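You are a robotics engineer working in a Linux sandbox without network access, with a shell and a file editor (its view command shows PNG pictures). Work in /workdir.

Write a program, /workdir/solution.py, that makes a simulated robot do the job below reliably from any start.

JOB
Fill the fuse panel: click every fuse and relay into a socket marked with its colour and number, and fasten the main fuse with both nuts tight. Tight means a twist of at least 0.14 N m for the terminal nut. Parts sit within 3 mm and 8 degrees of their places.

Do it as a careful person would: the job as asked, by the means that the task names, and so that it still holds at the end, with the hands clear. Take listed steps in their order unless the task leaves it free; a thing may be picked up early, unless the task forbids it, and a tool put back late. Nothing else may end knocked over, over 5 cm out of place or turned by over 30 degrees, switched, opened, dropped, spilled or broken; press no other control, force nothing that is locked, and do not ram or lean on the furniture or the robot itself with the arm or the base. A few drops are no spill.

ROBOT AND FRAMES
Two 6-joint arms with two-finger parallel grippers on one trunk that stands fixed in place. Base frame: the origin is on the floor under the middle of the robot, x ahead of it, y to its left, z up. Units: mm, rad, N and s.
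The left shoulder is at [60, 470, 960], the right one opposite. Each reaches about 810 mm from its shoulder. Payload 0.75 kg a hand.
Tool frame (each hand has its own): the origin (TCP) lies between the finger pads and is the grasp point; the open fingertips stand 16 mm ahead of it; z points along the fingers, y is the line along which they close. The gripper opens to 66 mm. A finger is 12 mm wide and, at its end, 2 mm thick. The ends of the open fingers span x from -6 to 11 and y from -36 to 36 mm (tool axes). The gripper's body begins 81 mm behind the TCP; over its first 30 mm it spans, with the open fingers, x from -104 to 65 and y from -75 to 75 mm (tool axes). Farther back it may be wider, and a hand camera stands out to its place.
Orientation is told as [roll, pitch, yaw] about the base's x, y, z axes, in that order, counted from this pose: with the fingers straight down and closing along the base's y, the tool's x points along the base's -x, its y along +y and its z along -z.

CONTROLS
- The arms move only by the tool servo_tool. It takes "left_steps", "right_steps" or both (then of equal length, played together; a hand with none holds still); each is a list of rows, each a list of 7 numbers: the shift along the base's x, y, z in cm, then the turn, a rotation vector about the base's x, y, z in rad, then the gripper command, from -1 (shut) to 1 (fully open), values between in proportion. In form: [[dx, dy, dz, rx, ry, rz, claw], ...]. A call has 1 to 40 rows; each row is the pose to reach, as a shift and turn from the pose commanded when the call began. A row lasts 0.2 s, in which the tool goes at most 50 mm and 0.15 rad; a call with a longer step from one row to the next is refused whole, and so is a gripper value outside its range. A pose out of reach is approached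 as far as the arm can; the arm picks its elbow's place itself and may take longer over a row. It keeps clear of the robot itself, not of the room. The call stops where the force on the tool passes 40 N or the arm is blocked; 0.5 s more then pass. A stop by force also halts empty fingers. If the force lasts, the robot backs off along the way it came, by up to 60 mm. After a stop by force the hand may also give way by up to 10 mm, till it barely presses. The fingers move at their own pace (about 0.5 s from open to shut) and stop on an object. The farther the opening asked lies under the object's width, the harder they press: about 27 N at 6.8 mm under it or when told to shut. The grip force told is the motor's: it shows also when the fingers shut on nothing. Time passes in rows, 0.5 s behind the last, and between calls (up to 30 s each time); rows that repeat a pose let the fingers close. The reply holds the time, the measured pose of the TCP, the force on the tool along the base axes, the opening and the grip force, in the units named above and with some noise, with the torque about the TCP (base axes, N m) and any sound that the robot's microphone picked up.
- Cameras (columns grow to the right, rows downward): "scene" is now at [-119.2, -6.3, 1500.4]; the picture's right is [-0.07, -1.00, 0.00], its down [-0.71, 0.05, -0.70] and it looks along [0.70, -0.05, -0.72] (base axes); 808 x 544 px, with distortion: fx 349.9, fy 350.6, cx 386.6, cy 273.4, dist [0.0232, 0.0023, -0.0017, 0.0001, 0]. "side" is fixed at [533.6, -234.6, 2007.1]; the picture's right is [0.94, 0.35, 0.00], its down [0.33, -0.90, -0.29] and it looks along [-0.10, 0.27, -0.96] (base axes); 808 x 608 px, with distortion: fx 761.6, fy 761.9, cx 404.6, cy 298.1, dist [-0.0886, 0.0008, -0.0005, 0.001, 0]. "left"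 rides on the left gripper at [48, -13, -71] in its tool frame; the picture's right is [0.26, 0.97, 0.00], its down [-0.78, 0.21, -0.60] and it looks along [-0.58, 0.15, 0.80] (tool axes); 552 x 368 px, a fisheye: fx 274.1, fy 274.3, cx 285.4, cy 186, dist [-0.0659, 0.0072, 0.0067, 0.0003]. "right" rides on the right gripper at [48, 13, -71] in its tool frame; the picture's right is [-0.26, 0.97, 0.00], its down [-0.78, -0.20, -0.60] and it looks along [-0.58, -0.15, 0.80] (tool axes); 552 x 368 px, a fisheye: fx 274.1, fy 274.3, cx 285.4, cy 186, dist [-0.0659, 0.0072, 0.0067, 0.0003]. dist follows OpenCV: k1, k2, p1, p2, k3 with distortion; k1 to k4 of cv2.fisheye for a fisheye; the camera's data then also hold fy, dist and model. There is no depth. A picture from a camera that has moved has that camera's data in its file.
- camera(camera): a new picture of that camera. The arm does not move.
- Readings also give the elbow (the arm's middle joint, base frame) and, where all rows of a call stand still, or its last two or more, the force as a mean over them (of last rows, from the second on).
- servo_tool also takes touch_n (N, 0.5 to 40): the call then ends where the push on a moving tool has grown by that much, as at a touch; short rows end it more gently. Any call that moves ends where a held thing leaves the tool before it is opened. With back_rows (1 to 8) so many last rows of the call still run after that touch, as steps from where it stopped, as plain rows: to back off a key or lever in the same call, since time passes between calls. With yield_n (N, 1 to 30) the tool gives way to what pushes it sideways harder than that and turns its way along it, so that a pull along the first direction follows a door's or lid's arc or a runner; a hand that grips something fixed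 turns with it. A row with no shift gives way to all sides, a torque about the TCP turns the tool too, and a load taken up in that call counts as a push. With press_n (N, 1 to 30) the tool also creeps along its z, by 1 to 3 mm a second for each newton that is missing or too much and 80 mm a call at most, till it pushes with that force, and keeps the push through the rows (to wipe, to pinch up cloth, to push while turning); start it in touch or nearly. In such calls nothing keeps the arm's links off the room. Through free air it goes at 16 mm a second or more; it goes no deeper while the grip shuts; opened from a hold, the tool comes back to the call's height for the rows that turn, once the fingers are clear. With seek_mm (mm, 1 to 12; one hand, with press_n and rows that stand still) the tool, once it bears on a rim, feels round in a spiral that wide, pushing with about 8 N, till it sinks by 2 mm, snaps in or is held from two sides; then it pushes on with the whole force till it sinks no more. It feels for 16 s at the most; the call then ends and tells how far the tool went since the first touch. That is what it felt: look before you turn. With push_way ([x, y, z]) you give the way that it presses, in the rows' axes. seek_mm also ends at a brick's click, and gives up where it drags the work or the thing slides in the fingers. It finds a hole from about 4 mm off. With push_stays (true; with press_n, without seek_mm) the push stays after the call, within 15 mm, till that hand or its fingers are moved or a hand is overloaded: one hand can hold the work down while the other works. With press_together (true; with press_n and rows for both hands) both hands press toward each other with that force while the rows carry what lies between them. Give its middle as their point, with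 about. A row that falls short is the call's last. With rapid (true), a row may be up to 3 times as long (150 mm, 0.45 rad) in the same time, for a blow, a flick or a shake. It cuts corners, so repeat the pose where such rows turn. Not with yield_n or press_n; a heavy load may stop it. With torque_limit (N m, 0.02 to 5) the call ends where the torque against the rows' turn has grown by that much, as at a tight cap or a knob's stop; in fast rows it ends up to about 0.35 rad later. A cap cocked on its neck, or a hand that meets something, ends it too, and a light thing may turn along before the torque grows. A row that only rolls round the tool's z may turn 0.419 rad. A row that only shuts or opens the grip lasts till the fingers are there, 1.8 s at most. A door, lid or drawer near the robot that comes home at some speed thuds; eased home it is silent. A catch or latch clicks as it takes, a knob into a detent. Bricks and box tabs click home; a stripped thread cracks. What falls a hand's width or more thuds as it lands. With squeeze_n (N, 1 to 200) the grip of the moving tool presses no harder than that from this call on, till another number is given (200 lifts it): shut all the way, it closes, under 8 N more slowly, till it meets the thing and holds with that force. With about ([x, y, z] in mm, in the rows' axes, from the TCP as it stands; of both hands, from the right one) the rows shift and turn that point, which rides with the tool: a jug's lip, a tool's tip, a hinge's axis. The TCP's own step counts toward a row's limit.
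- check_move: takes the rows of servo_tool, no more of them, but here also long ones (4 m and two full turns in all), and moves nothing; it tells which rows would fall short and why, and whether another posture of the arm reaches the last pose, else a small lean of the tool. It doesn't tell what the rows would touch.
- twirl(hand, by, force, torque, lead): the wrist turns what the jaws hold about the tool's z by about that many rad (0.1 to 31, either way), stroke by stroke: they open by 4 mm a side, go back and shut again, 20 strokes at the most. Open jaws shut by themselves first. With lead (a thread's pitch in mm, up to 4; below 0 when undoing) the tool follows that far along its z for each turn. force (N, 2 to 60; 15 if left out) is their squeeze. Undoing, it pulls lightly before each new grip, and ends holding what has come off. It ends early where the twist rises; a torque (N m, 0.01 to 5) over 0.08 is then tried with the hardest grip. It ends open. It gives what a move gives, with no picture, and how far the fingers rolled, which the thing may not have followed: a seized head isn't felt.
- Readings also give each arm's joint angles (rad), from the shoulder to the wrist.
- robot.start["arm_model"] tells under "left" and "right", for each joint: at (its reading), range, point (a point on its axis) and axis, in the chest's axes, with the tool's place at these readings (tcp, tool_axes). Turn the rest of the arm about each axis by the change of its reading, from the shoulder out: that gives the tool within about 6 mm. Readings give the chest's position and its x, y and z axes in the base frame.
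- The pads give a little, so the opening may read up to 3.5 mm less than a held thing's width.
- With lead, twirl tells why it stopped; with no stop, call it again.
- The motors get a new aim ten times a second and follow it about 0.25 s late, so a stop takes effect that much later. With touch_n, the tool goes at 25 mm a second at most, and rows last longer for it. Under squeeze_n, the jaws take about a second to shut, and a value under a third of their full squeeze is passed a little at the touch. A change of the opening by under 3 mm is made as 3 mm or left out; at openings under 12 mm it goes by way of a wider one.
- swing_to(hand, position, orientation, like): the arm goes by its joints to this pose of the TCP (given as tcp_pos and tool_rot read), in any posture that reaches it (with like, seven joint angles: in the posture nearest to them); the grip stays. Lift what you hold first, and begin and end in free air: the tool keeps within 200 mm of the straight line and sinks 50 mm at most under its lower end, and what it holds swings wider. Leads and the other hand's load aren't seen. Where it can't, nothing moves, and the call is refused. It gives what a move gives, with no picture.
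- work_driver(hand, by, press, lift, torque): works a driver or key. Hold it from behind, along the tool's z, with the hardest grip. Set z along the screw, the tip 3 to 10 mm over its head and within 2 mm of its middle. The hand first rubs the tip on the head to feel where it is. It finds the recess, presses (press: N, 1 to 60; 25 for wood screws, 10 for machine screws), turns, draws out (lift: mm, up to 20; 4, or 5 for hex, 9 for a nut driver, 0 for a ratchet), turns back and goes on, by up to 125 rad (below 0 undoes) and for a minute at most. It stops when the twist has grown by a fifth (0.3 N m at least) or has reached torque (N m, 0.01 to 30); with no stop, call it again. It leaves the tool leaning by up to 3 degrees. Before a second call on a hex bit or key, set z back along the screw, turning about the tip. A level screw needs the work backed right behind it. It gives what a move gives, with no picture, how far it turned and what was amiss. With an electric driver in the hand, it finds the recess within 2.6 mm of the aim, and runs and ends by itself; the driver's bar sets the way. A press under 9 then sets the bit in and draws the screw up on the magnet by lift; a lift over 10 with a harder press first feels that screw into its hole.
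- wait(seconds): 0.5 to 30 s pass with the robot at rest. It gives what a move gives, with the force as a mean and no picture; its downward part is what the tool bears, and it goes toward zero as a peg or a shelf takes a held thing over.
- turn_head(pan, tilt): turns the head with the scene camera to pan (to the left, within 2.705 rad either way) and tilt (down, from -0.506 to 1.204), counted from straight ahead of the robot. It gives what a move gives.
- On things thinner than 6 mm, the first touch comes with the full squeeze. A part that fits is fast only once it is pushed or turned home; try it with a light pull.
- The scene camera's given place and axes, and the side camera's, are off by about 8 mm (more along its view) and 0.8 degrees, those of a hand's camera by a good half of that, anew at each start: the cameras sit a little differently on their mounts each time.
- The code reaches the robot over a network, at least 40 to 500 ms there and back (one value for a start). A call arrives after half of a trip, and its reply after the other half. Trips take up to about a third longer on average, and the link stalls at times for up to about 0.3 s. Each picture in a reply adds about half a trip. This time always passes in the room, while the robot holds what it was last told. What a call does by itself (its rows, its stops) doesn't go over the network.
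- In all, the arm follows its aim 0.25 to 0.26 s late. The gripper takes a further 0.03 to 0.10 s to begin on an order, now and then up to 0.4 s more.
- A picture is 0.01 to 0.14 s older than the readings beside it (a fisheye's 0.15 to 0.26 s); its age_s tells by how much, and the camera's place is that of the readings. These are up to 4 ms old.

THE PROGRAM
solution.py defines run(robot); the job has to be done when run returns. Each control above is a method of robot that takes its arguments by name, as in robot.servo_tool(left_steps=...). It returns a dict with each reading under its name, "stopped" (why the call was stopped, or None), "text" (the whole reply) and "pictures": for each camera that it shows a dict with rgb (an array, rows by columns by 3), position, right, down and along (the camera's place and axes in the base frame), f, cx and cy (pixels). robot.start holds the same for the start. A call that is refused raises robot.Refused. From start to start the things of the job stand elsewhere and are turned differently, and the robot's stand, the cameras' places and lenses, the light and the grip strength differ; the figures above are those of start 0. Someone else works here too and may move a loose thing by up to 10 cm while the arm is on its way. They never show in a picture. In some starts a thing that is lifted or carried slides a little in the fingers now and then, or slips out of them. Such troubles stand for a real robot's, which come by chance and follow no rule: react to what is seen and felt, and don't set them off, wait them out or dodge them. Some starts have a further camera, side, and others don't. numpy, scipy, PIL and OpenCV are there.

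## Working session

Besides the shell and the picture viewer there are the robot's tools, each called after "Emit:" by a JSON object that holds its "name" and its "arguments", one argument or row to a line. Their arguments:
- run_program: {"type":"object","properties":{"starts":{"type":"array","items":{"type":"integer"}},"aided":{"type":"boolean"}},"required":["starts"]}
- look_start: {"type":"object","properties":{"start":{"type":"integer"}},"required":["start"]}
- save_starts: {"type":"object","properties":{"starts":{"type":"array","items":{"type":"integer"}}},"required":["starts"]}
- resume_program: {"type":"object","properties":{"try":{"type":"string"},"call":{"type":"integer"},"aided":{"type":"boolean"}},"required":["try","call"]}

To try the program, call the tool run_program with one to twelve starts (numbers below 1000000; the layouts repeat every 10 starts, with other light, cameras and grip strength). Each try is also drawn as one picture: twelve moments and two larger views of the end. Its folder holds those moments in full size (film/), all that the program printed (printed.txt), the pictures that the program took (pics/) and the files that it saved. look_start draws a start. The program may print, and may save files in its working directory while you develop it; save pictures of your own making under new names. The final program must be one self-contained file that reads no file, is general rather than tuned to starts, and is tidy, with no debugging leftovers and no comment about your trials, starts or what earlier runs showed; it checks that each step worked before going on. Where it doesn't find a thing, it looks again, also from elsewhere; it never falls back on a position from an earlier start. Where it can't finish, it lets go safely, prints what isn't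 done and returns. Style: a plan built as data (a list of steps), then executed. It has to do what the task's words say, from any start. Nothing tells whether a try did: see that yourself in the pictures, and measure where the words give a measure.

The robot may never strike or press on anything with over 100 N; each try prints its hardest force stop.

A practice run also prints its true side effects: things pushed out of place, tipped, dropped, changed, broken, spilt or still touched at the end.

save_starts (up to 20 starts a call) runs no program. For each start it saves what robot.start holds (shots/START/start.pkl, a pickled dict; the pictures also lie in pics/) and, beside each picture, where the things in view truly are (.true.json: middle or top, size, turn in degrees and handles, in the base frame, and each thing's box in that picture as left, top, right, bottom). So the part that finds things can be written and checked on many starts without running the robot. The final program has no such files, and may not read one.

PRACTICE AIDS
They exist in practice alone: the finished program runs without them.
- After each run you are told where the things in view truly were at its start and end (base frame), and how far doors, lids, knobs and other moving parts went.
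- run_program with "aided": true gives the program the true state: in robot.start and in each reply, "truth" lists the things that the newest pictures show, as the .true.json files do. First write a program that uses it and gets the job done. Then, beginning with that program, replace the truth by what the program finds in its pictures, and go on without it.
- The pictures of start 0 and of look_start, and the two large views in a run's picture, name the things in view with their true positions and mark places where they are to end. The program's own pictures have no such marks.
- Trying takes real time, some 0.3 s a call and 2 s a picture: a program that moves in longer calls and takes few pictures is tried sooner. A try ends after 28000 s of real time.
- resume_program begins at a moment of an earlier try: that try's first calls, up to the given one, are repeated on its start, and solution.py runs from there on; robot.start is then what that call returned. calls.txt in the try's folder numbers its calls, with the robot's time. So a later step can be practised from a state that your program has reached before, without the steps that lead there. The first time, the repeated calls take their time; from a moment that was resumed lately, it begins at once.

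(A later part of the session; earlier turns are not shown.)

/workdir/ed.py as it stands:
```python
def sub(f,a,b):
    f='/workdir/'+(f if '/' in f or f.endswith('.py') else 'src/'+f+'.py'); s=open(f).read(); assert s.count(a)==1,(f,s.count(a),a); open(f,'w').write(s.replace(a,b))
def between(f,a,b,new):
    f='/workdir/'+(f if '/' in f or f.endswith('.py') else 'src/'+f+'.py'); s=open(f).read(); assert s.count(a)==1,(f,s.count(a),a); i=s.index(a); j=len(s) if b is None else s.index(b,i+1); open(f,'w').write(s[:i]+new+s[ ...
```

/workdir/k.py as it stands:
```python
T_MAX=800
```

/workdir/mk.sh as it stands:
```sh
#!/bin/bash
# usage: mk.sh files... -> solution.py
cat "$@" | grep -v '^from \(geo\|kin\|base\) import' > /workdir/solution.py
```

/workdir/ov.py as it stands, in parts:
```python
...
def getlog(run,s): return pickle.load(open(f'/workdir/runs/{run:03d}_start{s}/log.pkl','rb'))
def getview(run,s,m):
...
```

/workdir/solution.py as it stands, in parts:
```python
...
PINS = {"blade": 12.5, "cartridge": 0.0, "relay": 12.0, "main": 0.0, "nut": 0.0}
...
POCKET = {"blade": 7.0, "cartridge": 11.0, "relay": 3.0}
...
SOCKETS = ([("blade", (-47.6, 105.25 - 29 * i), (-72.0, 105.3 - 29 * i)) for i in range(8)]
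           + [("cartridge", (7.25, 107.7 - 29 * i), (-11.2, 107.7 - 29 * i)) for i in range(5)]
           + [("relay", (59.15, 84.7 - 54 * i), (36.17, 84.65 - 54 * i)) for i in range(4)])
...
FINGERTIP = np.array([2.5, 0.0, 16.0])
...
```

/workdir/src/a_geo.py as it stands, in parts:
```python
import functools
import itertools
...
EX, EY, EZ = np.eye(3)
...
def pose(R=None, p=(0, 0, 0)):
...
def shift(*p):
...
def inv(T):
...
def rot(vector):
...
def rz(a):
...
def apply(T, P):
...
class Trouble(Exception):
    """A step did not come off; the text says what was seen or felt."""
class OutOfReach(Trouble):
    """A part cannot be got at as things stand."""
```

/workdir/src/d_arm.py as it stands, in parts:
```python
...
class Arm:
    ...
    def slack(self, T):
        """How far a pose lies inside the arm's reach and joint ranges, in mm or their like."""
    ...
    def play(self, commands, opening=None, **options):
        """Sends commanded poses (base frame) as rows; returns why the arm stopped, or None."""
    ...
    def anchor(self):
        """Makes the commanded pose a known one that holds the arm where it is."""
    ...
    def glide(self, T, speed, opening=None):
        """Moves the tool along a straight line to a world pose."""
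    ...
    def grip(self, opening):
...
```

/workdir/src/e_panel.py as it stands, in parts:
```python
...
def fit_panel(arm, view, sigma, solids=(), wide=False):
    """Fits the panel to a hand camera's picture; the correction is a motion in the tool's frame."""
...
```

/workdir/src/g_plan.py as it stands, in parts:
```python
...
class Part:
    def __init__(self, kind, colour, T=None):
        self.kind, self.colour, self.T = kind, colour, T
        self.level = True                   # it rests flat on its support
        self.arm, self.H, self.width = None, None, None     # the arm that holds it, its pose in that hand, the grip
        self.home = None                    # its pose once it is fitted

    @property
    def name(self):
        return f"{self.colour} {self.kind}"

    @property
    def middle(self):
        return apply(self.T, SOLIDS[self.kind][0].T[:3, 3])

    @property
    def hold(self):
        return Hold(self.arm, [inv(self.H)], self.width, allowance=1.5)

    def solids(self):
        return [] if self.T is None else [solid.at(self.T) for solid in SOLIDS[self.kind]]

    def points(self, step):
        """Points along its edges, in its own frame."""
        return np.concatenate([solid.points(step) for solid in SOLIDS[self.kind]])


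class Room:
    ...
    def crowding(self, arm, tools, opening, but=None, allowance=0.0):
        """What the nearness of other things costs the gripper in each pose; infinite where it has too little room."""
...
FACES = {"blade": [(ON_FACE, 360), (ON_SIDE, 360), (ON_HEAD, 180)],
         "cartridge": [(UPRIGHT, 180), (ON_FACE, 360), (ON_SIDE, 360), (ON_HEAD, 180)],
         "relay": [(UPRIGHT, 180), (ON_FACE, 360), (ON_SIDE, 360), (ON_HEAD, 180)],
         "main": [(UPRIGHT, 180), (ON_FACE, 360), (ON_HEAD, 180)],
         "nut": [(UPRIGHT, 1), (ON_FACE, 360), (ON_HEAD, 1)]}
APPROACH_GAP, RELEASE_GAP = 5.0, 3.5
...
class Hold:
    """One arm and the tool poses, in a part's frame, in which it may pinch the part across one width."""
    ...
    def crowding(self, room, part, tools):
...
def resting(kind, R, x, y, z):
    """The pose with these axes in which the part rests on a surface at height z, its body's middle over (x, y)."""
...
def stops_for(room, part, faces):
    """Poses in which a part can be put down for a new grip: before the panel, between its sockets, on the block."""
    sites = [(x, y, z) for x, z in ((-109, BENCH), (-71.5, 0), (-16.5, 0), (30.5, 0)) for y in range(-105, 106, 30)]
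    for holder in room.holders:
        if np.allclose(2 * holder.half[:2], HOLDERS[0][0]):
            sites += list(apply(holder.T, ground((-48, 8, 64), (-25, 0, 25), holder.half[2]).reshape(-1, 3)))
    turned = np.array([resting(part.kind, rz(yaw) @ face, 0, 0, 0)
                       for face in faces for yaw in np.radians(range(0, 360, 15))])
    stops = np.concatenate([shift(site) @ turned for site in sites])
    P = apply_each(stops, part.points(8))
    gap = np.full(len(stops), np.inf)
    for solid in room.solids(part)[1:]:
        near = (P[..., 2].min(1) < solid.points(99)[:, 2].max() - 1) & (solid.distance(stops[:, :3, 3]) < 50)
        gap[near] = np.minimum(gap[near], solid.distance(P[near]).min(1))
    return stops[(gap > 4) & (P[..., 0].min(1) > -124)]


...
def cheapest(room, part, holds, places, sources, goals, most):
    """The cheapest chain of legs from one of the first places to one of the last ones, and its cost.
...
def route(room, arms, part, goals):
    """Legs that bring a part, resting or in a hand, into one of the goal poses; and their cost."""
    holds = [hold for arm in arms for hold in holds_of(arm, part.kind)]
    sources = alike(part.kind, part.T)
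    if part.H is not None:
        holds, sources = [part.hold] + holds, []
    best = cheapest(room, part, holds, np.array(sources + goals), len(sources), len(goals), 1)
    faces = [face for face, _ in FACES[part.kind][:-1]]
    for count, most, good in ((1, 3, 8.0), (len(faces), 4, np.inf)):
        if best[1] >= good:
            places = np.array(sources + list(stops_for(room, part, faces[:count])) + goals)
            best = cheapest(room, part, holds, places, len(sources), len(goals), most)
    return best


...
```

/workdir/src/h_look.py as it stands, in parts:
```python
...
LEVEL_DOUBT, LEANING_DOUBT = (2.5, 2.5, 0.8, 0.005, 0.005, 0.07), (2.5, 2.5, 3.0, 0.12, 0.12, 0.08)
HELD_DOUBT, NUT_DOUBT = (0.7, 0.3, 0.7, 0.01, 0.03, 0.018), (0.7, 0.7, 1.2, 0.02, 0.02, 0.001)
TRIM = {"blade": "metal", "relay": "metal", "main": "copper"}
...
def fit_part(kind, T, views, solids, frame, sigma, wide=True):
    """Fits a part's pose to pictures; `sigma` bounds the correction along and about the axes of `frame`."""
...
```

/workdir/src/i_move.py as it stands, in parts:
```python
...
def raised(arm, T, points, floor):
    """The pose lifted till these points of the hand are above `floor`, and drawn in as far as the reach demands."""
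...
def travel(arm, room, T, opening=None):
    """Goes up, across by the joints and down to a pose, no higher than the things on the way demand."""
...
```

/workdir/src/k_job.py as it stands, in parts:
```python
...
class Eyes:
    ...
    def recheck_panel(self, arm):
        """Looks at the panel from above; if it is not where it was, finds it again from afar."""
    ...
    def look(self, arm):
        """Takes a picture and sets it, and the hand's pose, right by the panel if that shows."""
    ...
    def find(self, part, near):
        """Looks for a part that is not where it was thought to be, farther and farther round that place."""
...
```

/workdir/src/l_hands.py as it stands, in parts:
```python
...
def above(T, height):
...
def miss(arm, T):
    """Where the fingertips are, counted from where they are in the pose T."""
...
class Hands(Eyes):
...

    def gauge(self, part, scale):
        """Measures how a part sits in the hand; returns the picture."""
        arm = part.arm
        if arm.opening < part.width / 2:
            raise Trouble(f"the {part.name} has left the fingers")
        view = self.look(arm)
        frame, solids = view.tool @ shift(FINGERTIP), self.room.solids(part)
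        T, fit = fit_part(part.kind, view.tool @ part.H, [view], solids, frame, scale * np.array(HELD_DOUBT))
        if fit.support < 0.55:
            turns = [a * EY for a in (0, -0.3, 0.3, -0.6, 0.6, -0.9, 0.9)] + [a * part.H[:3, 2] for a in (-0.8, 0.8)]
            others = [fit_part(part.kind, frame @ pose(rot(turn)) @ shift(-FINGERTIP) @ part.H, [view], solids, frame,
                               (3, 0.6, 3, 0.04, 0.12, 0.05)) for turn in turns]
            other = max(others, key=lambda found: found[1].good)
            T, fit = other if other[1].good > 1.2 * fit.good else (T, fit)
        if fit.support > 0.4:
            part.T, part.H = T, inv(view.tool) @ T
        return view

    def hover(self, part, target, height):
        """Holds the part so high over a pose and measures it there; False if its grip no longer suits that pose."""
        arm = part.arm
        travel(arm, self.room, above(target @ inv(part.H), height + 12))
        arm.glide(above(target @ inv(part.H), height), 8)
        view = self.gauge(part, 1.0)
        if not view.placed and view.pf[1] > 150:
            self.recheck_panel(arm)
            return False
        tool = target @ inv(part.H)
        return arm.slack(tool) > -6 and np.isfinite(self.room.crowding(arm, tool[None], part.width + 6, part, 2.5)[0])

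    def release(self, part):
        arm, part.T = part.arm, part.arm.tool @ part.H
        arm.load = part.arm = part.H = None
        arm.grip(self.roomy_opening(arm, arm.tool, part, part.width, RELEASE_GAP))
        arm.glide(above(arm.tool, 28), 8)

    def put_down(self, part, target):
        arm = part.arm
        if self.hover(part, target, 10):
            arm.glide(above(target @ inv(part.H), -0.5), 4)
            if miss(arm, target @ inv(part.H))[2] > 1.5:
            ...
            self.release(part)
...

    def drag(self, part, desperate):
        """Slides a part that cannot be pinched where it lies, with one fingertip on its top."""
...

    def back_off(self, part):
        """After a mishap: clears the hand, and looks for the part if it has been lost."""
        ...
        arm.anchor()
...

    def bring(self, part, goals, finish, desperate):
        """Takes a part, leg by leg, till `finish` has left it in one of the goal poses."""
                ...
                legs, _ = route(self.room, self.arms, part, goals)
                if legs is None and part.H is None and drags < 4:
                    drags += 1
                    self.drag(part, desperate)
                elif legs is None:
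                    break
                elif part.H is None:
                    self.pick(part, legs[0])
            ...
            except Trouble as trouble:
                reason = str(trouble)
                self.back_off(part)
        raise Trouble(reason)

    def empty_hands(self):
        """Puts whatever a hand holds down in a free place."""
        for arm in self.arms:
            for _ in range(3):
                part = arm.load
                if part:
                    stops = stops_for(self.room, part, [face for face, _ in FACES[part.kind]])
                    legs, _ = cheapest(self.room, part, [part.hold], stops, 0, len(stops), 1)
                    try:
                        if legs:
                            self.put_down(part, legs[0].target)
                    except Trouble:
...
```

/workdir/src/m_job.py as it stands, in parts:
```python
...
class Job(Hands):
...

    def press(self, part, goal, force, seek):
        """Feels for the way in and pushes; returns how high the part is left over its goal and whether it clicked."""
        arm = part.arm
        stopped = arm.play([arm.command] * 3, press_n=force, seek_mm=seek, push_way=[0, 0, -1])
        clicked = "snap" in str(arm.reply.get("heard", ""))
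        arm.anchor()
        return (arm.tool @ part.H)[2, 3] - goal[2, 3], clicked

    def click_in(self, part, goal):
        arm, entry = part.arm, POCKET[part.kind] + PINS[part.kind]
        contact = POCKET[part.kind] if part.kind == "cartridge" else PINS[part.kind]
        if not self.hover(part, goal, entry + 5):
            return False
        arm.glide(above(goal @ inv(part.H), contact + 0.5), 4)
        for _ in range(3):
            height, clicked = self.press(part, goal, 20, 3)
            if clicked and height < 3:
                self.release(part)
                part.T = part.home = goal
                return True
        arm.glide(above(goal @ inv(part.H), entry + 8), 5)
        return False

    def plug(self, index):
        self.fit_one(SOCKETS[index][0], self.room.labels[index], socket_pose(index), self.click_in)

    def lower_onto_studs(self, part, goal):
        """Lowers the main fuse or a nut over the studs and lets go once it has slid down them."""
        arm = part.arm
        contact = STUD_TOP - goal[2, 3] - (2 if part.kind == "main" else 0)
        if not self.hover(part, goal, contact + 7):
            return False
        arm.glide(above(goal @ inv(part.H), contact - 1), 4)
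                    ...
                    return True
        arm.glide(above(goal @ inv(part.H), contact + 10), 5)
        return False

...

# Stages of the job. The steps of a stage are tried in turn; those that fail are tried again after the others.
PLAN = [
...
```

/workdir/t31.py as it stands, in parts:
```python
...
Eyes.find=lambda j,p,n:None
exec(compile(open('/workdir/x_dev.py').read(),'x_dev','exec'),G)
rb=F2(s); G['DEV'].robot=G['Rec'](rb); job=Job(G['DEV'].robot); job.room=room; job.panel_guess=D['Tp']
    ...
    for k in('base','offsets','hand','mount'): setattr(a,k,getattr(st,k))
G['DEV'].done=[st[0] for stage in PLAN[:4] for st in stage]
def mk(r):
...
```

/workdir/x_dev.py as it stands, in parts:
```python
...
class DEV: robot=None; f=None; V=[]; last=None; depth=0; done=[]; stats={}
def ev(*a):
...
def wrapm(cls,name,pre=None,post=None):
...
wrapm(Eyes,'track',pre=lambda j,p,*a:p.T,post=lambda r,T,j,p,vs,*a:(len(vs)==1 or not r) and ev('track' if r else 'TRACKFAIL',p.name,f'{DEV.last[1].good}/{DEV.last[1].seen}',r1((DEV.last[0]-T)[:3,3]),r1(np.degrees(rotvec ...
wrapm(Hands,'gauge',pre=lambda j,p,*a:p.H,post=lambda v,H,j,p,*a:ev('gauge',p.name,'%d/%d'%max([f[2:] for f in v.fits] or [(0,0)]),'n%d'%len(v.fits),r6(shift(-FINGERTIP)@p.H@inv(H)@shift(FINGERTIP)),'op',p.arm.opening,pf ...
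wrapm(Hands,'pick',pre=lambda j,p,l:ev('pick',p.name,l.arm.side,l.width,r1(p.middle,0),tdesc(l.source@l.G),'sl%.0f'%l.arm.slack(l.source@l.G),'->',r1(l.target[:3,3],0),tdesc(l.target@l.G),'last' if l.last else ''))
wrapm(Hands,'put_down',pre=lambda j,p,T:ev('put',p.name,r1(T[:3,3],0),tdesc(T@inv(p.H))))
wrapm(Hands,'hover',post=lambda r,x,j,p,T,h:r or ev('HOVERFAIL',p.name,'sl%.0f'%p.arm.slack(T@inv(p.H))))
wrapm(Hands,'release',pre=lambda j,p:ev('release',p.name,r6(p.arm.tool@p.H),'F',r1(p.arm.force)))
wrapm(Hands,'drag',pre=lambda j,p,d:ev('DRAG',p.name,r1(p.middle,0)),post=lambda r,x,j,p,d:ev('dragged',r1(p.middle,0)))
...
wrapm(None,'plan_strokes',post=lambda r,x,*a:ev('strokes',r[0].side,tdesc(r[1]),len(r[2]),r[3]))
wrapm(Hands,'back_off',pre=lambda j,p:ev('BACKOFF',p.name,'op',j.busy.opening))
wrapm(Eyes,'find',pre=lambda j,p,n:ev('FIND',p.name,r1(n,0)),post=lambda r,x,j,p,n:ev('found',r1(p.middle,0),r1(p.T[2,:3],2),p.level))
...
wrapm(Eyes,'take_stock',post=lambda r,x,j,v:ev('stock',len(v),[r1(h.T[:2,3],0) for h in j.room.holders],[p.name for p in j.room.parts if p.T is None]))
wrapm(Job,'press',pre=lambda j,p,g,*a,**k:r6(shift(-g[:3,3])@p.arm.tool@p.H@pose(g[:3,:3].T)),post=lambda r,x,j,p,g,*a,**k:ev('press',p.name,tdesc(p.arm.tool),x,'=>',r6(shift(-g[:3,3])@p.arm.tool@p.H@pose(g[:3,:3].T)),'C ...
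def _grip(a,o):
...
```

```bash
cd /workdir && python - <<'E'
from ed import *
sub('g_plan','''    @property
    def hold(self):
        return Hold(self.arm, [inv(self.H)], self.width, allowance=1.5)
''','''    def hold(self, allowance=1.5):
        return Hold(self.arm, [inv(self.H)], self.width, allowance=allowance)
''')
sub('g_plan','[part.hold] + holds','[part.hold()] + holds')
sub('g_plan','''    turned = np.array([resting(part.kind, rz(yaw) @ face, 0, 0, 0)
''','''    if part.H is not None:
        faces = faces + [face @ rz(np.pi) for face in faces if abs(face[2, 2]) < 0.9]
    turned = np.array([resting(part.kind, rz(yaw) @ face, 0, 0, 0)
''')
sub('h_look','HELD_DOUBT, NUT_DOUBT = (0.7, 0.3, 0.7, 0.01, 0.03, 0.018), (0.7, 0.7, 1.2, 0.02, 0.02, 0.001)',
 'HELD_DOUBT, SLID_DOUBT = (0.5, 0.25, 0.5, 0.008, 0.004, 0.012), (3, 0.6, 3, 0.04, 0.12, 0.05)\nNUT_DOUBT = (0.7, 0.7, 1.2, 0.02, 0.02, 0.001)')
between('l_hands','''    def gauge(self, part, scale):''','''    def release(self, part):''','''    def gauge(self, part, scale):
        """Measures how a part sits in the hand, allowing for a slide in the fingers; returns the picture."""
        arm = part.arm
        if arm.opening < part.width / 2:
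            raise Trouble(f"the {part.name} has left the fingers")
        view = self.look(arm)
        frame, solids = view.tool @ shift(FINGERTIP), self.room.solids(part)

        def fitted(turn, doubt):
            return fit_part(part.kind, frame @ pose(rot(turn)) @ shift(-FINGERTIP) @ part.H, [view], solids, frame, doubt)

        T, fit = fitted(0 * EY, scale * np.array(HELD_DOUBT))
        turns = [0 * EY]
        if fit.support < 0.55:
            turns += [a * EY for a in (-0.3, 0.3, -0.6, 0.6, -0.9, 0.9)] + [a * part.H[:3, 2] for a in (-0.8, 0.8)]
        slid = max((fitted(turn, SLID_DOUBT) for turn in turns), key=lambda found: found[1].good)
        if slid[1].good > 1.25 * fit.good:
            T, fit = slid
        if fit.support > 0.4:
            part.T, part.H = T, inv(view.tool) @ T
        return view

    def hover(self, part, target, height, allowance=2.5):
        """Holds the part so high over a pose and measures it there; False if its grip no longer suits that pose."""
        arm = part.arm
        for again in (False, True):
            travel(arm, self.room, above(target @ inv(part.H), height + 12))
            arm.glide(above(target @ inv(part.H), height), 8)
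            if not self.gauge(part, 1.0).misplaced or again:
                break
            self.recheck_panel(arm)
        tool = target @ inv(part.H)
        room_left = np.isfinite(self.room.crowding(arm, tool[None], part.width + 6, part, allowance)[0])
        return room_left and arm.slack(tool) > -3 * allowance

''')
between('l_hands','''    def put_down(self, part, target):''','''    def drag(self''','''    def put_down(self, part, target, allowance=2.5):
        arm = part.arm
        if self.hover(part, target, 8 + allowance, allowance):
            arm.glide(above(target @ inv(part.H), -0.5), 4)
            if miss(arm, target @ inv(part.H))[2] > 1.5:
                arm.glide(above(target @ inv(part.H), -2), 3)
            if miss(arm, target @ inv(part.H))[2] > 2 + allowance:
                raise Trouble(f"something is in the way under the {part.name}")
            self.release(part)
            part.T, part.level = shift((part.T - target)[:3, 3] * (1, 1, 0)) @ target, True

    def set_aside(self, part):
        """Puts a held part down in any free place, with as much room for the fingers as its grip allows."""
        faces = [face for face, _ in FACES[part.kind]]
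        for some, allowance in ((faces[:1], 1.5), (faces[:1], 4), (faces, 4), (faces, 7), ([part.T[:3, :3]], 12)):
            stops = stops_for(self.room, part, some)
            legs, _ = cheapest(self.room, part, [part.hold(allowance)], stops, 0, len(stops), 1)
            if legs:
                return self.put_down(part, legs[0].target, allowance + 2)
        raise Trouble(f"there is no place to put the {part.name} down")

''')
sub('l_hands','''                if legs is None and part.H is None and drags < 4:
                    drags += 1
                    self.drag(part, desperate)
                elif legs is None:
                    break
''','''                if legs is None and part.H is not None:
                    self.set_aside(part)
                elif legs is None:
                    drags += 1
                    if drags > 4:
                        raise OutOfReach(f"the {part.name} does not come within reach")
                    self.drag(part, desperate)
''')
between('l_hands','''    def empty_hands(self):''',None,'''    def empty_hands(self):
        for arm, _ in itertools.product(self.arms, range(4)):
            part = arm.load
            if part:
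                try:
                    self.set_aside(part)
                except Trouble:
                    self.back_off(part)


''')
between('m_job','''    def press(self, part, goal, force, seek):''','''    def plug(self''','''    def press(self, part, goal, force, seek):
        """Feels for the way in and pushes; returns how high the part is left over its goal and whether it clicked."""
        arm = part.arm
        arm.play([arm.command] * 3, press_n=force, seek_mm=seek, push_way=[0, 0, -1])
        clicked = "snap" in str(arm.reply.get("heard", ""))
        arm.anchor()
        return (arm.tool @ part.H)[2, 3] - goal[2, 3], clicked

    def lift_off(self, part, goal, height):
        """Draws a part that has not gone in straight up again, and sees how the pushing has left it in the fingers."""
        arm = part.arm
        arm.glide(above(arm.tool, height + goal[2, 3] - (arm.tool @ part.H)[2, 3]), 5)
        self.gauge(part, 5.0)

    def click_in(self, part, goal):
        arm, entry = part.arm, POCKET[part.kind] + PINS[part.kind]
        contact = POCKET[part.kind] if part.kind == "cartridge" else PINS[part.kind]
        if not self.hover(part, goal, entry + 5):
            return False
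        arm.glide(above(goal @ inv(part.H), contact + 0.5), 4)
        for force in (20, 20, 26):
            height, clicked = self.press(part, goal, force, 3)
            if clicked and height < 5:
                self.release(part)
                part.T = part.home = goal
                return True
            if height > contact - 3:
                break
        self.lift_off(part, goal, entry + 8)
        return False

''')
sub('m_job','''        arm.glide(above(goal @ inv(part.H), contact + 10), 5)
''','''        self.lift_off(part, goal, contact + 10)
''')
sub('x_dev.py',"pre=lambda j,p,T:ev('put'","pre=lambda j,p,T,*a:ev('put'")
sub('x_dev.py',"post=lambda r,x,j,p,T,h:r or","post=lambda r,x,j,p,T,*h:r or")
sub('x_dev.py',"wrapm(Hands,'release'","wrapm(Hands,'set_aside',pre=lambda j,p:ev('ASIDE',p.name))\nwrapm(Job,'lift_off',pre=lambda j,p,*a:ev('LIFTOFF',p.name))\nwrapm(Hands,'release'")
sub('x_dev.py',"(DEV.robot.log[-2]['r']['stopped'] or '')[:110]","(DEV.robot.log[-2]['r']['stopped'] or '').split(': ',1)[-1].replace('it sank and bears again, or is held from two sides; the commanded pose is now the measured one','sank')[:70]")
sub('x_dev.py',"'%d/%d'%max([f[2:] for f in v.fits] or [(0,0)]),'n%d'%len(v.fits),","'%d/%d'%(v.fits or [(0,0,0,0)])[0][2:],'%d/%d'%max([f[2:] for f in v.fits[1:]] or [(0,0)]),'n%d'%len(v.fits),")
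E
cat > t35.py <<'E'
from ov import *
# panel fit on logged views with the new edge filter
for s in (1,2,4):
    L=getlog(13,s); out=[]
    for m in L['V']:
        if 'pf' in m and m['pf'][1]>100 and m['pf'][0]<.7*m['pf'][1]:
            v=getview(13,s,m); a=type('A',(),dict(mount=v.mount)); room=Room(); room.parts=[Part(k,c,T) for k,c,T in m['parts']]
            f=fit_panel(a,v,[1.5]*3+[.006]*3,room.solids()[2:]); out.append(f"{m['n']}:{m['pf'][0]}/{m['pf'][1]}>{f.good}/{f.seen}")
    print(s,' '.join(out))
E
python t35.py; timeout 500 python t31.py 1; tail -3 /tmp/fk/ev.txt
```

```text
1 76:88/165>5/6 101:330/677>0/0 103:167/240>0/0
2 175:160/386>13/74 181:49/130>4/6 237:333/476>252/341 239:250/381>189/221 246:257/486>172/298 273:168/365>32/72 278:136/288>32/97 283:131/282>30/98 288:139/287>33/98 293:140/290>31/97 298:135/287>30/86 303:132/279>33/99 308:129/287>32/98 313:138/287>34/99 361:88/169>33/73 380:289/427>197/266
4 68:87/146>12/18 76:118/190>0/0 93:286/416>223/248 99:74/205>24/37 109:103/156>0/0 214:200/579>27/49 220:175/554>32/61 222:121/517>37/59 224:367/566>213/256 228:141/551>18/39 230:384/563>218/261 277:297/444>210/229 313:269/394>205/221
26 steps 1339 s 24 real {'press': 20}
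730 1323 stroke z8.0 100/100 tw0.30 op 18.8 4.8,-98.8,17.2 F -1,-1,-1
735 1331 stroke z7.6 100/100 tw0.30 op 18.8 4.8,-98.8,16.8 F -1,-1,-1
737 1334 STEP clear the hands away
```

```bash
cd /workdir && python - <<'E'
from ed import *
between('l_hands','''    def back_off(self, part):''','''    def bring(self''','''    def back_off(self):
        """After a mishap: clears the hand, and looks for its part if that has been lost."""
        arm, part = self.busy, self.busy.load
        arm.anchor()
        place = apply(arm.tool, FINGERTIP)
        lost = part is not None and arm.opening < part.width / 2
        if lost:
            arm.load = part.arm = part.H = part.T = None
        elif part is None and arm.claw == -1:
            arm.grip(arm.opening + 2 * RELEASE_GAP)
        arm.glide(raised(arm, above(arm.tool, 22), FINGERTIP[None], 15), 6)
        if lost:
            self.find(part, place)

''')
sub('l_hands','''                reason = str(trouble)
                self.back_off(part)''','''                reason = str(trouble)
                self.back_off()''')
sub('l_hands','''                except Trouble:
                    self.back_off(part)''','''                except Trouble:
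                    self.back_off()''')
between('m_job','''# Stages of the job.''',None,'''# The job as stages: whether the later ones depend on it, and its steps as (text, action, arguments).
PLAN = [
    (True, [("find the panel", Job.find_panel)]),
    (True, [(f"calibrate the {side} arm", Job.calibrate, side) for side in ("left", "right")]),
    (True, [("read the labels", Job.read_labels)]),
    (True, [("find the parts", Job.find_parts)]),
    (False, [(f"click a {SOCKETS[index][0]} into socket {index + 1}", Job.plug, index)
             for index in (*range(7, -1, -1), *range(16, 12, -1), *range(12, 7, -1))]),
    (True, [("put the main fuse on its studs", Job.mount)]),
    (False, [(f"fasten nut {stud + 1}", Job.fasten, stud) for stud in (0, 1)]),
]
LAST_STEP = ("clear the hands away", Job.clear_away)


def attempt(job, step):
    """Runs one step; returns None if it worked, else what went wrong, with the hands empty and clear."""
    _, action, *arguments = step
    try:
        action(job, *arguments)
        return None
    except (Trouble, job.robot.Refused) as trouble:
        for remedy in (job.back_off, job.empty_hands) if job.busy else ():
            with contextlib.suppress(Trouble, job.robot.Refused):
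                remedy()
        return str(trouble)


def work_through(job, steps):
    """Tries the steps in turn, and those that fail again after the others; returns what is left, with the reasons."""
    undone = dict.fromkeys(steps)
    for turn in range(3):
        job.desperate = turn > 0
        undone = {step: reason for step in undone if (reason := attempt(job, step))}
    return undone


def run(robot):
    job, undone, blocked = Job(robot), {}, False
    for vital, steps in PLAN:
        left = dict.fromkeys(steps, "an earlier step is missing") if blocked else work_through(job, steps)
        blocked = blocked or (vital and bool(left))
        undone |= left
    undone |= work_through(job, [LAST_STEP])
    for (text, *_), reason in undone.items():
        print(f"Not done: {text} ({reason}).")
''')
sub('a_geo','import functools','import contextlib\nimport functools')
sub('x_dev.py',"pre=lambda j,p:ev('BACKOFF',p.name,'op',j.busy.opening)","pre=lambda j:ev('BACKOFF','op',j.busy.opening)")
sub('t31.py',"for stage in PLAN[:4] for st in stage","for _,stage in PLAN[:4] for st in stage")
E
timeout 500 python t31.py 4; echo 'T_MAX=3600' > k.py && ./mk.sh src/*.py x_dev.py k.py && python -c "import solution"
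```

```text
26 steps 1136 s 18 real {'press': 20}
```

Emit:
{"name": "run_program", "arguments": {
  "starts": [20,21,22,23,24,25,26,27,28,29]
}}

```text
start 20: the program ran to its end; ended at 3923 s after 1524 calls; force stops 0; side effects: panel cartridge2 is still touched; picture: runs/014_start20/film.png
truly, at the start (base frame, mm): main fuse middle [488.0, 298.0, 826.0], turned 145.0 degrees; green blade fuse middle [676.0, 359.0, 804.0], turned 88.0 degrees; yellow blade fuse middle [423.0, 370.0, 804.0], turned -26.0 degrees; blue blade fuse middle [625.0, 398.0, 804.0], turned 40.0 degrees; orange blade fuse middle [415.0, 210.0, 804.0], turned -42.0 degrees; yellow blade fuse middle [636.0, 201.0, 804.0], turned -175.0 degrees; red blade fuse middle [680.0, 122.0, 804.0], turned -163.0 degrees; green blade fuse middle [556.0, 459.0, 804.0], turned 11.0 degrees; orange blade fuse middle [553.0, 384.0, 804.0], turned 107.0 degrees; pink cartridge fuse middle [514.0, -87.0, 819.0], turned -97.0 degrees; yellow cartridge fuse middle [556.0, -189.0, 819.0], turned -97.0 degrees; green cartridge fuse middle [455.0, -129.0, 819.0], turned -97.0 degrees; pink cartridge fuse middle [503.0, -183.0, 819.0], turned -97.0 degrees; red cartridge fuse middle [567.0, -94.0, 819.0], turned -97.0 degrees; black relay middle [449.0, -176.0, 825.0], turned -97.0 degrees; white relay middle [562.0, -141.0, 825.0], turned -97.0 degrees
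truly, at the end (base frame, mm): main fuse middle [487.0, 299.0, 826.0], turned 145.0 degrees; green blade fuse middle [481.0, 188.0, 828.0], turned -90.0 degrees; yellow blade fuse middle [480.0, 72.0, 828.0], turned -91.0 degrees; blue blade fuse middle [480.0, 130.0, 828.0], turned -91.0 degrees; orange blade fuse middle [480.0, 101.0, 828.0], turned -89.0 degrees; yellow blade fuse middle [480.0, 159.0, 828.0], turned 89.0 degrees; red blade fuse middle [680.0, 122.0, 804.0], turned -163.0 degrees; green blade fuse middle [479.0, 14.0, 828.0], turned -91.0 degrees; orange blade fuse middle [478.0, -15.0, 828.0], turned -90.0 degrees; pink cartridge fuse middle [517.0, -89.0, 819.0], turned -96.0 degrees; yellow cartridge fuse middle [560.0, -190.0, 819.0], turned -96.0 degrees; green cartridge fuse middle [511.0, -24.0, 861.0], turned -77.0 degrees; pink cartridge fuse middle [513.0, -56.0, 806.0], turned 77.0 degrees; red cartridge fuse middle [541.0, 322.0, 833.0], turned 135.0 degrees; black relay middle [519.0, 20.0, 842.0], turned -17.0 degrees; white relay middle [587.0, 113.0, 831.0], turned -91.0 degrees
15 steps 3923 s 5637 real {'press': 45, 'DRAG': 8, 'TROUBLE': 52, 'BACKOFF': 52, 'FAILED': 5, 'LIFTOFF': 11, 'FIND': 9, 'HOVERFAIL': 2, 'TRACKFAIL': 11, 'ASIDE': 5, 'rebase': 1}

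start 21: the simulator could not run this start; take another

start 22: the simulator could not run this start; take another

start 23: the program did not end by itself; ended at 267 s after 117 calls; force stops 0; side effects: none; picture: runs/014_start23/film.png
truly, at the start (base frame, mm): main fuse middle [545.0, 200.0, 826.0], turned -15.0 degrees; green blade fuse middle [544.0, 320.0, 804.0], turned 163.0 degrees; yellow blade fuse middle [456.0, 181.0, 804.0], turned -27.0 degrees; blue blade fuse middle [500.0, 318.0, 804.0], turned -25.0 degrees; orange blade fuse middle [458.0, 110.0, 804.0], turned 118.0 degrees; yellow blade fuse middle [702.0, 108.0, 804.0], turned -55.0 degrees; red blade fuse middle [553.0, 411.0, 804.0], turned -49.0 degrees; green blade fuse middle [646.0, 382.0, 804.0], turned -88.0 degrees; orange blade fuse middle [589.0, 331.0, 804.0], turned -46.0 degrees; pink cartridge fuse middle [553.0, -159.0, 819.0], turned -93.0 degrees; yellow cartridge fuse middle [602.0, -257.0, 819.0], turned -93.0 degrees; green cartridge fuse middle [497.0, -204.0, 819.0], turned -93.0 degrees; pink cartridge fuse middle [548.0, -255.0, 819.0], turned -93.0 degrees; red cartridge fuse middle [607.0, -161.0, 819.0], turned -93.0 degrees; black relay middle [494.0, -252.0, 825.0], turned -93.0 degrees; white relay middle [604.0, -209.0, 825.0], turned -93.0 degrees
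truly, at the end (base frame, mm): main fuse middle [545.0, 200.0, 826.0], turned -15.0 degrees; green blade fuse middle [544.0, 320.0, 804.0], turned 163.0 degrees; yellow blade fuse middle [456.0, 181.0, 804.0], turned -27.0 degrees; blue blade fuse middle [500.0, 318.0, 804.0], turned -25.0 degrees; orange blade fuse middle [458.0, 110.0, 804.0], turned 118.0 degrees; yellow blade fuse middle [702.0, 108.0, 804.0], turned -55.0 degrees; red blade fuse middle [553.0, 411.0, 804.0], turned -49.0 degrees; green blade fuse middle [646.0, 382.0, 804.0], turned -88.0 degrees; orange blade fuse middle [589.0, 331.0, 804.0], turned -46.0 degrees; pink cartridge fuse middle [553.0, -159.0, 819.0], turned -93.0 degrees; yellow cartridge fuse middle [602.0, -257.0, 819.0], turned -93.0 degrees; green cartridge fuse middle [497.0, -204.0, 819.0], turned -93.0 degrees; pink cartridge fuse middle [548.0, -255.0, 819.0], turned -93.0 degrees; red cartridge fuse middle [607.0, -161.0, 819.0], turned -93.0 degrees; black relay middle [494.0, -252.0, 825.0], turned -93.0 degrees; white relay middle [604.0, -209.0, 825.0], turned -93.0 degrees

start 24: the program ran to its end; ended at 3818 s after 1702 calls; force stops 0; side effects: none; picture: runs/014_start24/film.png
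truly, at the start (base frame, mm): main fuse middle [568.0, 294.0, 826.0], turned 160.0 degrees; green blade fuse middle [609.0, 225.0, 804.0], turned -152.0 degrees; yellow blade fuse middle [627.0, 367.0, 804.0], turned -180.0 degrees; blue blade fuse middle [478.0, 451.0, 804.0], turned 49.0 degrees; orange blade fuse middle [591.0, 465.0, 804.0], turned -88.0 degrees; yellow blade fuse middle [607.0, 166.0, 804.0], turned 9.0 degrees; red blade fuse middle [427.0, 494.0, 804.0], turned 102.0 degrees; green blade fuse middle [360.0, 240.0, 804.0], turned 92.0 degrees; orange blade fuse middle [358.0, 400.0, 804.0], turned 75.0 degrees; pink cartridge fuse middle [474.0, -42.0, 819.0], turned -98.0 degrees; yellow cartridge fuse middle [514.0, -145.0, 819.0], turned -98.0 degrees; green cartridge fuse middle [413.0, -82.0, 819.0], turned -98.0 degrees; pink cartridge fuse middle [460.0, -137.0, 819.0], turned -98.0 degrees; red cartridge fuse middle [527.0, -50.0, 819.0], turned -98.0 degrees; black relay middle [407.0, -130.0, 825.0], turned -98.0 degrees; white relay middle [520.0, -98.0, 825.0], turned -98.0 degrees
truly, at the end (base frame, mm): main fuse middle [568.0, 294.0, 826.0], turned 160.0 degrees; green blade fuse middle [431.0, 236.0, 828.0], turned -90.0 degrees; yellow blade fuse middle [432.0, 207.0, 828.0], turned -90.0 degrees; blue blade fuse middle [432.0, 178.0, 828.0], turned -90.0 degrees; orange blade fuse middle [432.0, 149.0, 828.0], turned -90.0 degrees; yellow blade fuse middle [431.0, 120.0, 828.0], turned -91.0 degrees; red blade fuse middle [432.0, 91.0, 828.0], turned -90.0 degrees; green blade fuse middle [431.0, 62.0, 828.0], turned -91.0 degrees; orange blade fuse middle [431.0, 33.0, 828.0], turned -91.0 degrees; pink cartridge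 fuse middle [473.0, -41.0, 819.0], turned -98.0 degrees; yellow cartridge fuse middle [486.0, 210.0, 832.0], turned -91.0 degrees; green cartridge fuse middle [486.0, 181.0, 832.0], turned -91.0 degrees; pink cartridge fuse middle [459.0, -137.0, 819.0], turned -98.0 degrees; red cartridge fuse middle [486.0, 123.0, 832.0], turned -90.0 degrees; black relay middle [539.0, 54.0, 831.0], turned -90.0 degrees; white relay middle [538.0, 162.0, 831.0], turned -91.0 degrees
20 steps 3818 s 5035 real {'press': 19, 'TRACKFAIL': 13, 'FIND': 13, 'TROUBLE': 8, 'BACKOFF': 8, 'DRAG': 4, 'FAILED': 3}

start 25: the program ran to its end; ended at 4546 s after 2025 calls; force stops 0; side effects: none; picture: runs/014_start25/film.png
truly, at the start (base frame, mm): main fuse middle [663.0, 322.0, 818.0], turned -161.0 degrees; green blade fuse middle [399.0, 216.0, 804.0], turned -52.0 degrees; yellow blade fuse middle [411.0, 294.0, 804.0], turned 134.0 degrees; blue blade fuse middle [537.0, 382.0, 804.0], turned -55.0 degrees; orange blade fuse middle [640.0, 384.0, 804.0], turned 56.0 degrees; yellow blade fuse middle [446.0, 463.0, 804.0], turned -109.0 degrees; red blade fuse middle [591.0, 467.0, 804.0], turned 169.0 degrees; green blade fuse middle [461.0, 397.0, 804.0], turned 46.0 degrees; orange blade fuse middle [459.0, 226.0, 808.0], turned -90.0 degrees; pink cartridge fuse middle [497.0, -92.0, 819.0], turned -83.0 degrees; yellow cartridge fuse middle [562.0, -181.0, 819.0], turned -83.0 degrees; green cartridge fuse middle [449.0, -146.0, 819.0], turned -83.0 degrees; pink cartridge fuse middle [509.0, -187.0, 819.0], turned -83.0 degrees; red cartridge fuse middle [551.0, -85.0, 819.0], turned -83.0 degrees; black relay middle [455.0, -193.0, 825.0], turned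 -83.0 degrees; white relay middle [557.0, -133.0, 825.0], turned -83.0 degrees
truly, at the end (base frame, mm): main fuse middle [667.0, 321.0, 817.0], turned -159.0 degrees; green blade fuse middle [482.0, 12.0, 828.0], turned -90.0 degrees; yellow blade fuse middle [482.0, 157.0, 828.0], turned -90.0 degrees; blue blade fuse middle [482.0, 128.0, 828.0], turned -90.0 degrees; orange blade fuse middle [482.0, 99.0, 828.0], turned -90.0 degrees; yellow blade fuse middle [481.0, 70.0, 828.0], turned -89.0 degrees; red blade fuse middle [482.0, 41.0, 828.0], turned -90.0 degrees; green blade fuse middle [482.0, 186.0, 828.0], turned -90.0 degrees; orange blade fuse middle [482.0, -17.0, 828.0], turned -90.0 degrees; pink cartridge fuse middle [495.0, -91.0, 819.0], turned -84.0 degrees; yellow cartridge fuse middle [558.0, -181.0, 819.0], turned -84.0 degrees; green cartridge fuse middle [445.0, -144.0, 819.0], turned -84.0 degrees; pink cartridge fuse middle [505.0, -187.0, 819.0], turned -85.0 degrees; red cartridge fuse middle [549.0, -85.0, 819.0], turned -84.0 degrees; black relay middle [574.0, 40.0, 840.0], turned -109.0 degrees; white relay middle [554.0, -134.0, 825.0], turned -84.0 degrees
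13 steps 4546 s 6963 real {'TRACKFAIL': 33, 'TROUBLE': 9, 'BACKOFF': 9, 'press': 22, 'LIFTOFF': 3, 'FIND': 20, 'rebase': 64, 'ASIDE': 1, 'DRAG': 4, 'FAILED': 1}

start 26: the program ran to its end; ended at 3419 s after 1251 calls; force stops 0; side effects: none; picture: runs/014_start26/film.png
truly, at the start (base frame, mm): main fuse middle [618.0, 217.0, 807.0], turned 75.0 degrees; green blade fuse middle [499.0, 421.0, 804.0], turned 162.0 degrees; yellow blade fuse middle [357.0, 292.0, 804.0], turned 136.0 degrees; blue blade fuse middle [578.0, 464.0, 804.0], turned -89.0 degrees; orange blade fuse middle [524.0, 475.0, 804.0], turned -14.0 degrees; yellow blade fuse middle [438.0, 420.0, 804.0], turned 57.0 degrees; red blade fuse middle [379.0, 488.0, 804.0], turned -95.0 degrees; green blade fuse middle [563.0, 420.0, 804.0], turned 165.0 degrees; orange blade fuse middle [359.0, 192.0, 804.0], turned -66.0 degrees; pink cartridge fuse middle [508.0, -53.0, 819.0], turned -82.0 degrees; yellow cartridge fuse middle [575.0, -140.0, 819.0], turned -82.0 degrees; green cartridge fuse middle [461.0, -108.0, 819.0], turned -82.0 degrees; pink cartridge fuse middle [521.0, -148.0, 819.0], turned -82.0 degrees; red cartridge fuse middle [561.0, -45.0, 819.0], turned -82.0 degrees; black relay middle [468.0, -155.0, 825.0], turned -82.0 degrees; white relay middle [568.0, -93.0, 825.0], turned -82.0 degrees
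truly, at the end (base frame, mm): main fuse middle [480.0, 57.0, 840.0], turned 88.0 degrees; green blade fuse middle [428.0, 63.0, 828.0], turned -91.0 degrees; yellow blade fuse middle [431.0, 208.0, 828.0], turned -91.0 degrees; blue blade fuse middle [430.0, 179.0, 828.0], turned -91.0 degrees; orange blade fuse middle [427.0, 34.0, 828.0], turned -91.0 degrees; yellow blade fuse middle [429.0, 121.0, 828.0], turned -91.0 degrees; red blade fuse middle [429.0, 92.0, 828.0], turned -91.0 degrees; green blade fuse middle [432.0, 237.0, 828.0], turned -91.0 degrees; orange blade fuse middle [430.0, 150.0, 828.0], turned -91.0 degrees; pink cartridge fuse middle [485.0, 152.0, 832.0], turned -92.0 degrees; yellow cartridge fuse middle [486.0, 210.0, 832.0], turned -90.0 degrees; green cartridge fuse middle [485.0, 181.0, 832.0], turned -92.0 degrees; pink cartridge fuse middle [486.0, 239.0, 832.0], turned 88.0 degrees; red cartridge fuse middle [484.0, 123.0, 832.0], turned -92.0 degrees; black relay middle [538.0, 215.0, 831.0], turned -93.0 degrees; white relay middle [537.0, 161.0, 832.0], turned -91.0 degrees
Not done: fasten nut 2 (the fingers closed to 22 mm on the nut).
25 steps 3418 s 5651 real {'press': 67, 'LIFTOFF': 18, 'TROUBLE': 7, 'BACKOFF': 7, 'TRACKFAIL': 24, 'ASIDE': 1, 'FAILED': 4}

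start 27: the program ran to its end; ended at 4438 s after 1571 calls; force stops 0; side effects: none; picture: runs/014_start27/film.png
truly, at the start (base frame, mm): main fuse middle [610.0, 314.0, 818.0], turned -7.0 degrees; green blade fuse middle [588.0, 443.0, 804.0], turned -167.0 degrees; yellow blade fuse middle [627.0, 165.0, 804.0], turned 171.0 degrees; blue blade fuse middle [364.0, 408.0, 804.0], turned 118.0 degrees; orange blade fuse middle [518.0, 430.0, 804.0], turned 157.0 degrees; yellow blade fuse middle [390.0, 482.0, 804.0], turned 104.0 degrees; red blade fuse middle [530.0, 508.0, 804.0], turned -10.0 degrees; green blade fuse middle [626.0, 390.0, 804.0], turned 0.0 degrees; orange blade fuse middle [424.0, 276.0, 804.0], turned -33.0 degrees; pink cartridge fuse middle [538.0, -43.0, 819.0], turned -86.0 degrees; yellow cartridge fuse middle [600.0, -134.0, 819.0], turned -86.0 degrees; green cartridge fuse middle [488.0, -95.0, 819.0], turned -86.0 degrees; pink cartridge fuse middle [546.0, -138.0, 819.0], turned -86.0 degrees; red cartridge fuse middle [592.0, -38.0, 819.0], turned -86.0 degrees; black relay middle [492.0, -143.0, 825.0], turned -86.0 degrees; white relay middle [596.0, -86.0, 825.0], turned -86.0 degrees
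truly, at the end (base frame, mm): main fuse middle [614.0, 313.0, 818.0], turned -7.0 degrees; green blade fuse middle [432.0, 62.0, 828.0], turned -90.0 degrees; yellow blade fuse middle [627.0, 165.0, 804.0], turned 171.0 degrees; blue blade fuse middle [432.0, 178.0, 828.0], turned -90.0 degrees; orange blade fuse middle [432.0, 33.0, 828.0], turned -90.0 degrees; yellow blade fuse middle [432.0, 207.0, 828.0], turned -90.0 degrees; red blade fuse middle [432.0, 91.0, 828.0], turned -92.0 degrees; green blade fuse middle [432.0, 236.0, 828.0], turned -90.0 degrees; orange blade fuse middle [432.0, 149.0, 828.0], turned -90.0 degrees; pink cartridge fuse middle [539.0, -40.0, 819.0], turned -86.0 degrees; yellow cartridge fuse middle [600.0, -132.0, 819.0], turned -86.0 degrees; green cartridge fuse middle [489.0, -91.0, 819.0], turned -86.0 degrees; pink cartridge fuse middle [546.0, -136.0, 819.0], turned -86.0 degrees; red cartridge fuse middle [593.0, -36.0, 819.0], turned -85.0 degrees; black relay middle [539.0, 53.0, 831.0], turned 91.0 degrees; white relay middle [539.0, 161.0, 831.0], turned -91.0 degrees
15 steps 4438 s 6209 real {'press': 98, 'LIFTOFF': 30, 'ASIDE': 3, 'TRACKFAIL': 6, 'FIND': 11, 'TROUBLE': 7, 'BACKOFF': 7, 'FAILED': 2, 'HOVERFAIL': 2, 'DRAG': 4}

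start 28: the program ran to its end; ended at 4563 s after 1765 calls; force stops 1, the hardest at 40 N; side effects: none; picture: runs/014_start28/film.png
truly, at the start (base frame, mm): main fuse middle [430.0, 329.0, 826.0], turned 101.0 degrees; green blade fuse middle [431.0, 458.0, 804.0], turned -13.0 degrees; yellow blade fuse middle [369.0, 473.0, 804.0], turned -131.0 degrees; blue blade fuse middle [548.0, 471.0, 804.0], turned -64.0 degrees; orange blade fuse middle [615.0, 216.0, 804.0], turned -20.0 degrees; yellow blade fuse middle [489.0, 475.0, 804.0], turned -138.0 degrees; red blade fuse middle [610.0, 371.0, 804.0], turned 171.0 degrees; green blade fuse middle [595.0, 263.0, 804.0], turned -128.0 degrees; orange blade fuse middle [358.0, 192.0, 804.0], turned 83.0 degrees; pink cartridge fuse middle [488.0, -29.0, 819.0], turned -90.0 degrees; yellow cartridge fuse middle [541.0, -126.0, 819.0], turned -90.0 degrees; green cartridge fuse middle [434.0, -77.0, 819.0], turned -90.0 degrees; pink cartridge fuse middle [487.0, -125.0, 819.0], turned -90.0 degrees; red cartridge fuse middle [542.0, -30.0, 819.0], turned -90.0 degrees; black relay middle [433.0, -125.0, 825.0], turned -90.0 degrees; white relay middle [542.0, -78.0, 825.0], turned -90.0 degrees
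truly, at the end (base frame, mm): main fuse middle [425.0, 324.0, 826.0], turned 102.0 degrees; green blade fuse middle [431.0, 62.0, 828.0], turned -88.0 degrees; yellow blade fuse middle [431.0, 120.0, 828.0], turned -91.0 degrees; blue blade fuse middle [432.0, 178.0, 828.0], turned -90.0 degrees; orange blade fuse middle [432.0, 149.0, 828.0], turned -90.0 degrees; yellow blade fuse middle [432.0, 207.0, 828.0], turned -90.0 degrees; red blade fuse middle [432.0, 91.0, 828.0], turned -90.0 degrees; green blade fuse middle [431.0, 236.0, 828.0], turned -90.0 degrees; orange blade fuse middle [431.0, 33.0, 829.0], turned -89.0 degrees; pink cartridge fuse middle [486.0, 152.0, 832.0], turned -92.0 degrees; yellow cartridge fuse middle [458.0, 56.0, 845.0], turned 48.0 degrees; green cartridge fuse middle [486.0, 181.0, 832.0], turned -90.0 degrees; pink cartridge fuse middle [487.0, -126.0, 819.0], turned -91.0 degrees; red cartridge fuse middle [486.0, 123.0, 832.0], turned -90.0 degrees; black relay middle [538.0, 54.0, 831.0], turned -91.0 degrees; white relay middle [539.0, 162.0, 832.0], turned -90.0 degrees
19 steps 4562 s 5601 real {'press': 26, 'DRAG': 6, 'FIND': 17, 'TRACKFAIL': 38, 'TROUBLE': 35, 'BACKOFF': 35, 'STOP': 1, 'FAILED': 4, 'ASIDE': 5}

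start 29: the program ran to its end; ended at 3624 s after 1456 calls; force stops 0; side effects: none; picture: runs/014_start29/film.png
truly, at the start (base frame, mm): main fuse middle [514.0, 346.0, 826.0], turned 3.0 degrees; green blade fuse middle [485.0, 527.0, 804.0], turned -23.0 degrees; yellow blade fuse middle [609.0, 214.0, 804.0], turned 148.0 degrees; blue blade fuse middle [620.0, 404.0, 804.0], turned -65.0 degrees; orange blade fuse middle [598.0, 272.0, 804.0], turned -171.0 degrees; yellow blade fuse middle [348.0, 386.0, 804.0], turned -5.0 degrees; red blade fuse middle [384.0, 447.0, 804.0], turned -107.0 degrees; green blade fuse middle [488.0, 466.0, 804.0], turned 30.0 degrees; orange blade fuse middle [549.0, 435.0, 804.0], turned -161.0 degrees; pink cartridge fuse middle [493.0, -55.0, 819.0], turned -85.0 degrees; yellow cartridge fuse middle [555.0, -146.0, 819.0], turned -85.0 degrees; green cartridge fuse middle [443.0, -108.0, 819.0], turned -85.0 degrees; pink cartridge fuse middle [501.0, -151.0, 819.0], turned -85.0 degrees; red cartridge fuse middle [547.0, -50.0, 819.0], turned -85.0 degrees; black relay middle [448.0, -155.0, 825.0], turned -85.0 degrees; white relay middle [551.0, -98.0, 825.0], turned -85.0 degrees
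truly, at the end (base frame, mm): main fuse middle [481.0, 56.0, 840.0], turned 87.0 degrees; green blade fuse middle [432.0, 236.0, 828.0], turned -91.0 degrees; yellow blade fuse middle [431.0, 207.0, 828.0], turned -90.0 degrees; blue blade fuse middle [431.0, 178.0, 828.0], turned -90.0 degrees; orange blade fuse middle [430.0, 149.0, 828.0], turned -91.0 degrees; yellow blade fuse middle [430.0, 120.0, 828.0], turned -91.0 degrees; red blade fuse middle [429.0, 91.0, 828.0], turned -92.0 degrees; green blade fuse middle [429.0, 62.0, 828.0], turned -91.0 degrees; orange blade fuse middle [428.0, 33.0, 828.0], turned 88.0 degrees; pink cartridge fuse middle [486.0, 238.0, 832.0], turned 88.0 degrees; yellow cartridge fuse middle [486.0, 209.0, 832.0], turned -94.0 degrees; green cartridge fuse middle [485.0, 180.0, 832.0], turned -91.0 degrees; pink cartridge fuse middle [485.0, 151.0, 832.0], turned -91.0 degrees; red cartridge fuse middle [484.0, 122.0, 832.0], turned -93.0 degrees; black relay middle [536.0, 52.0, 831.0], turned 89.0 degrees; white relay middle [537.0, 160.0, 831.0], turned -91.0 degrees
25 steps 3624 s 5808 real {'press': 85, 'TRACKFAIL': 3, 'FIND': 1, 'LIFTOFF': 43, 'TROUBLE': 4, 'BACKOFF': 4, 'ASIDE': 2, 'FAILED': 2, 'rebase': 1}
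```

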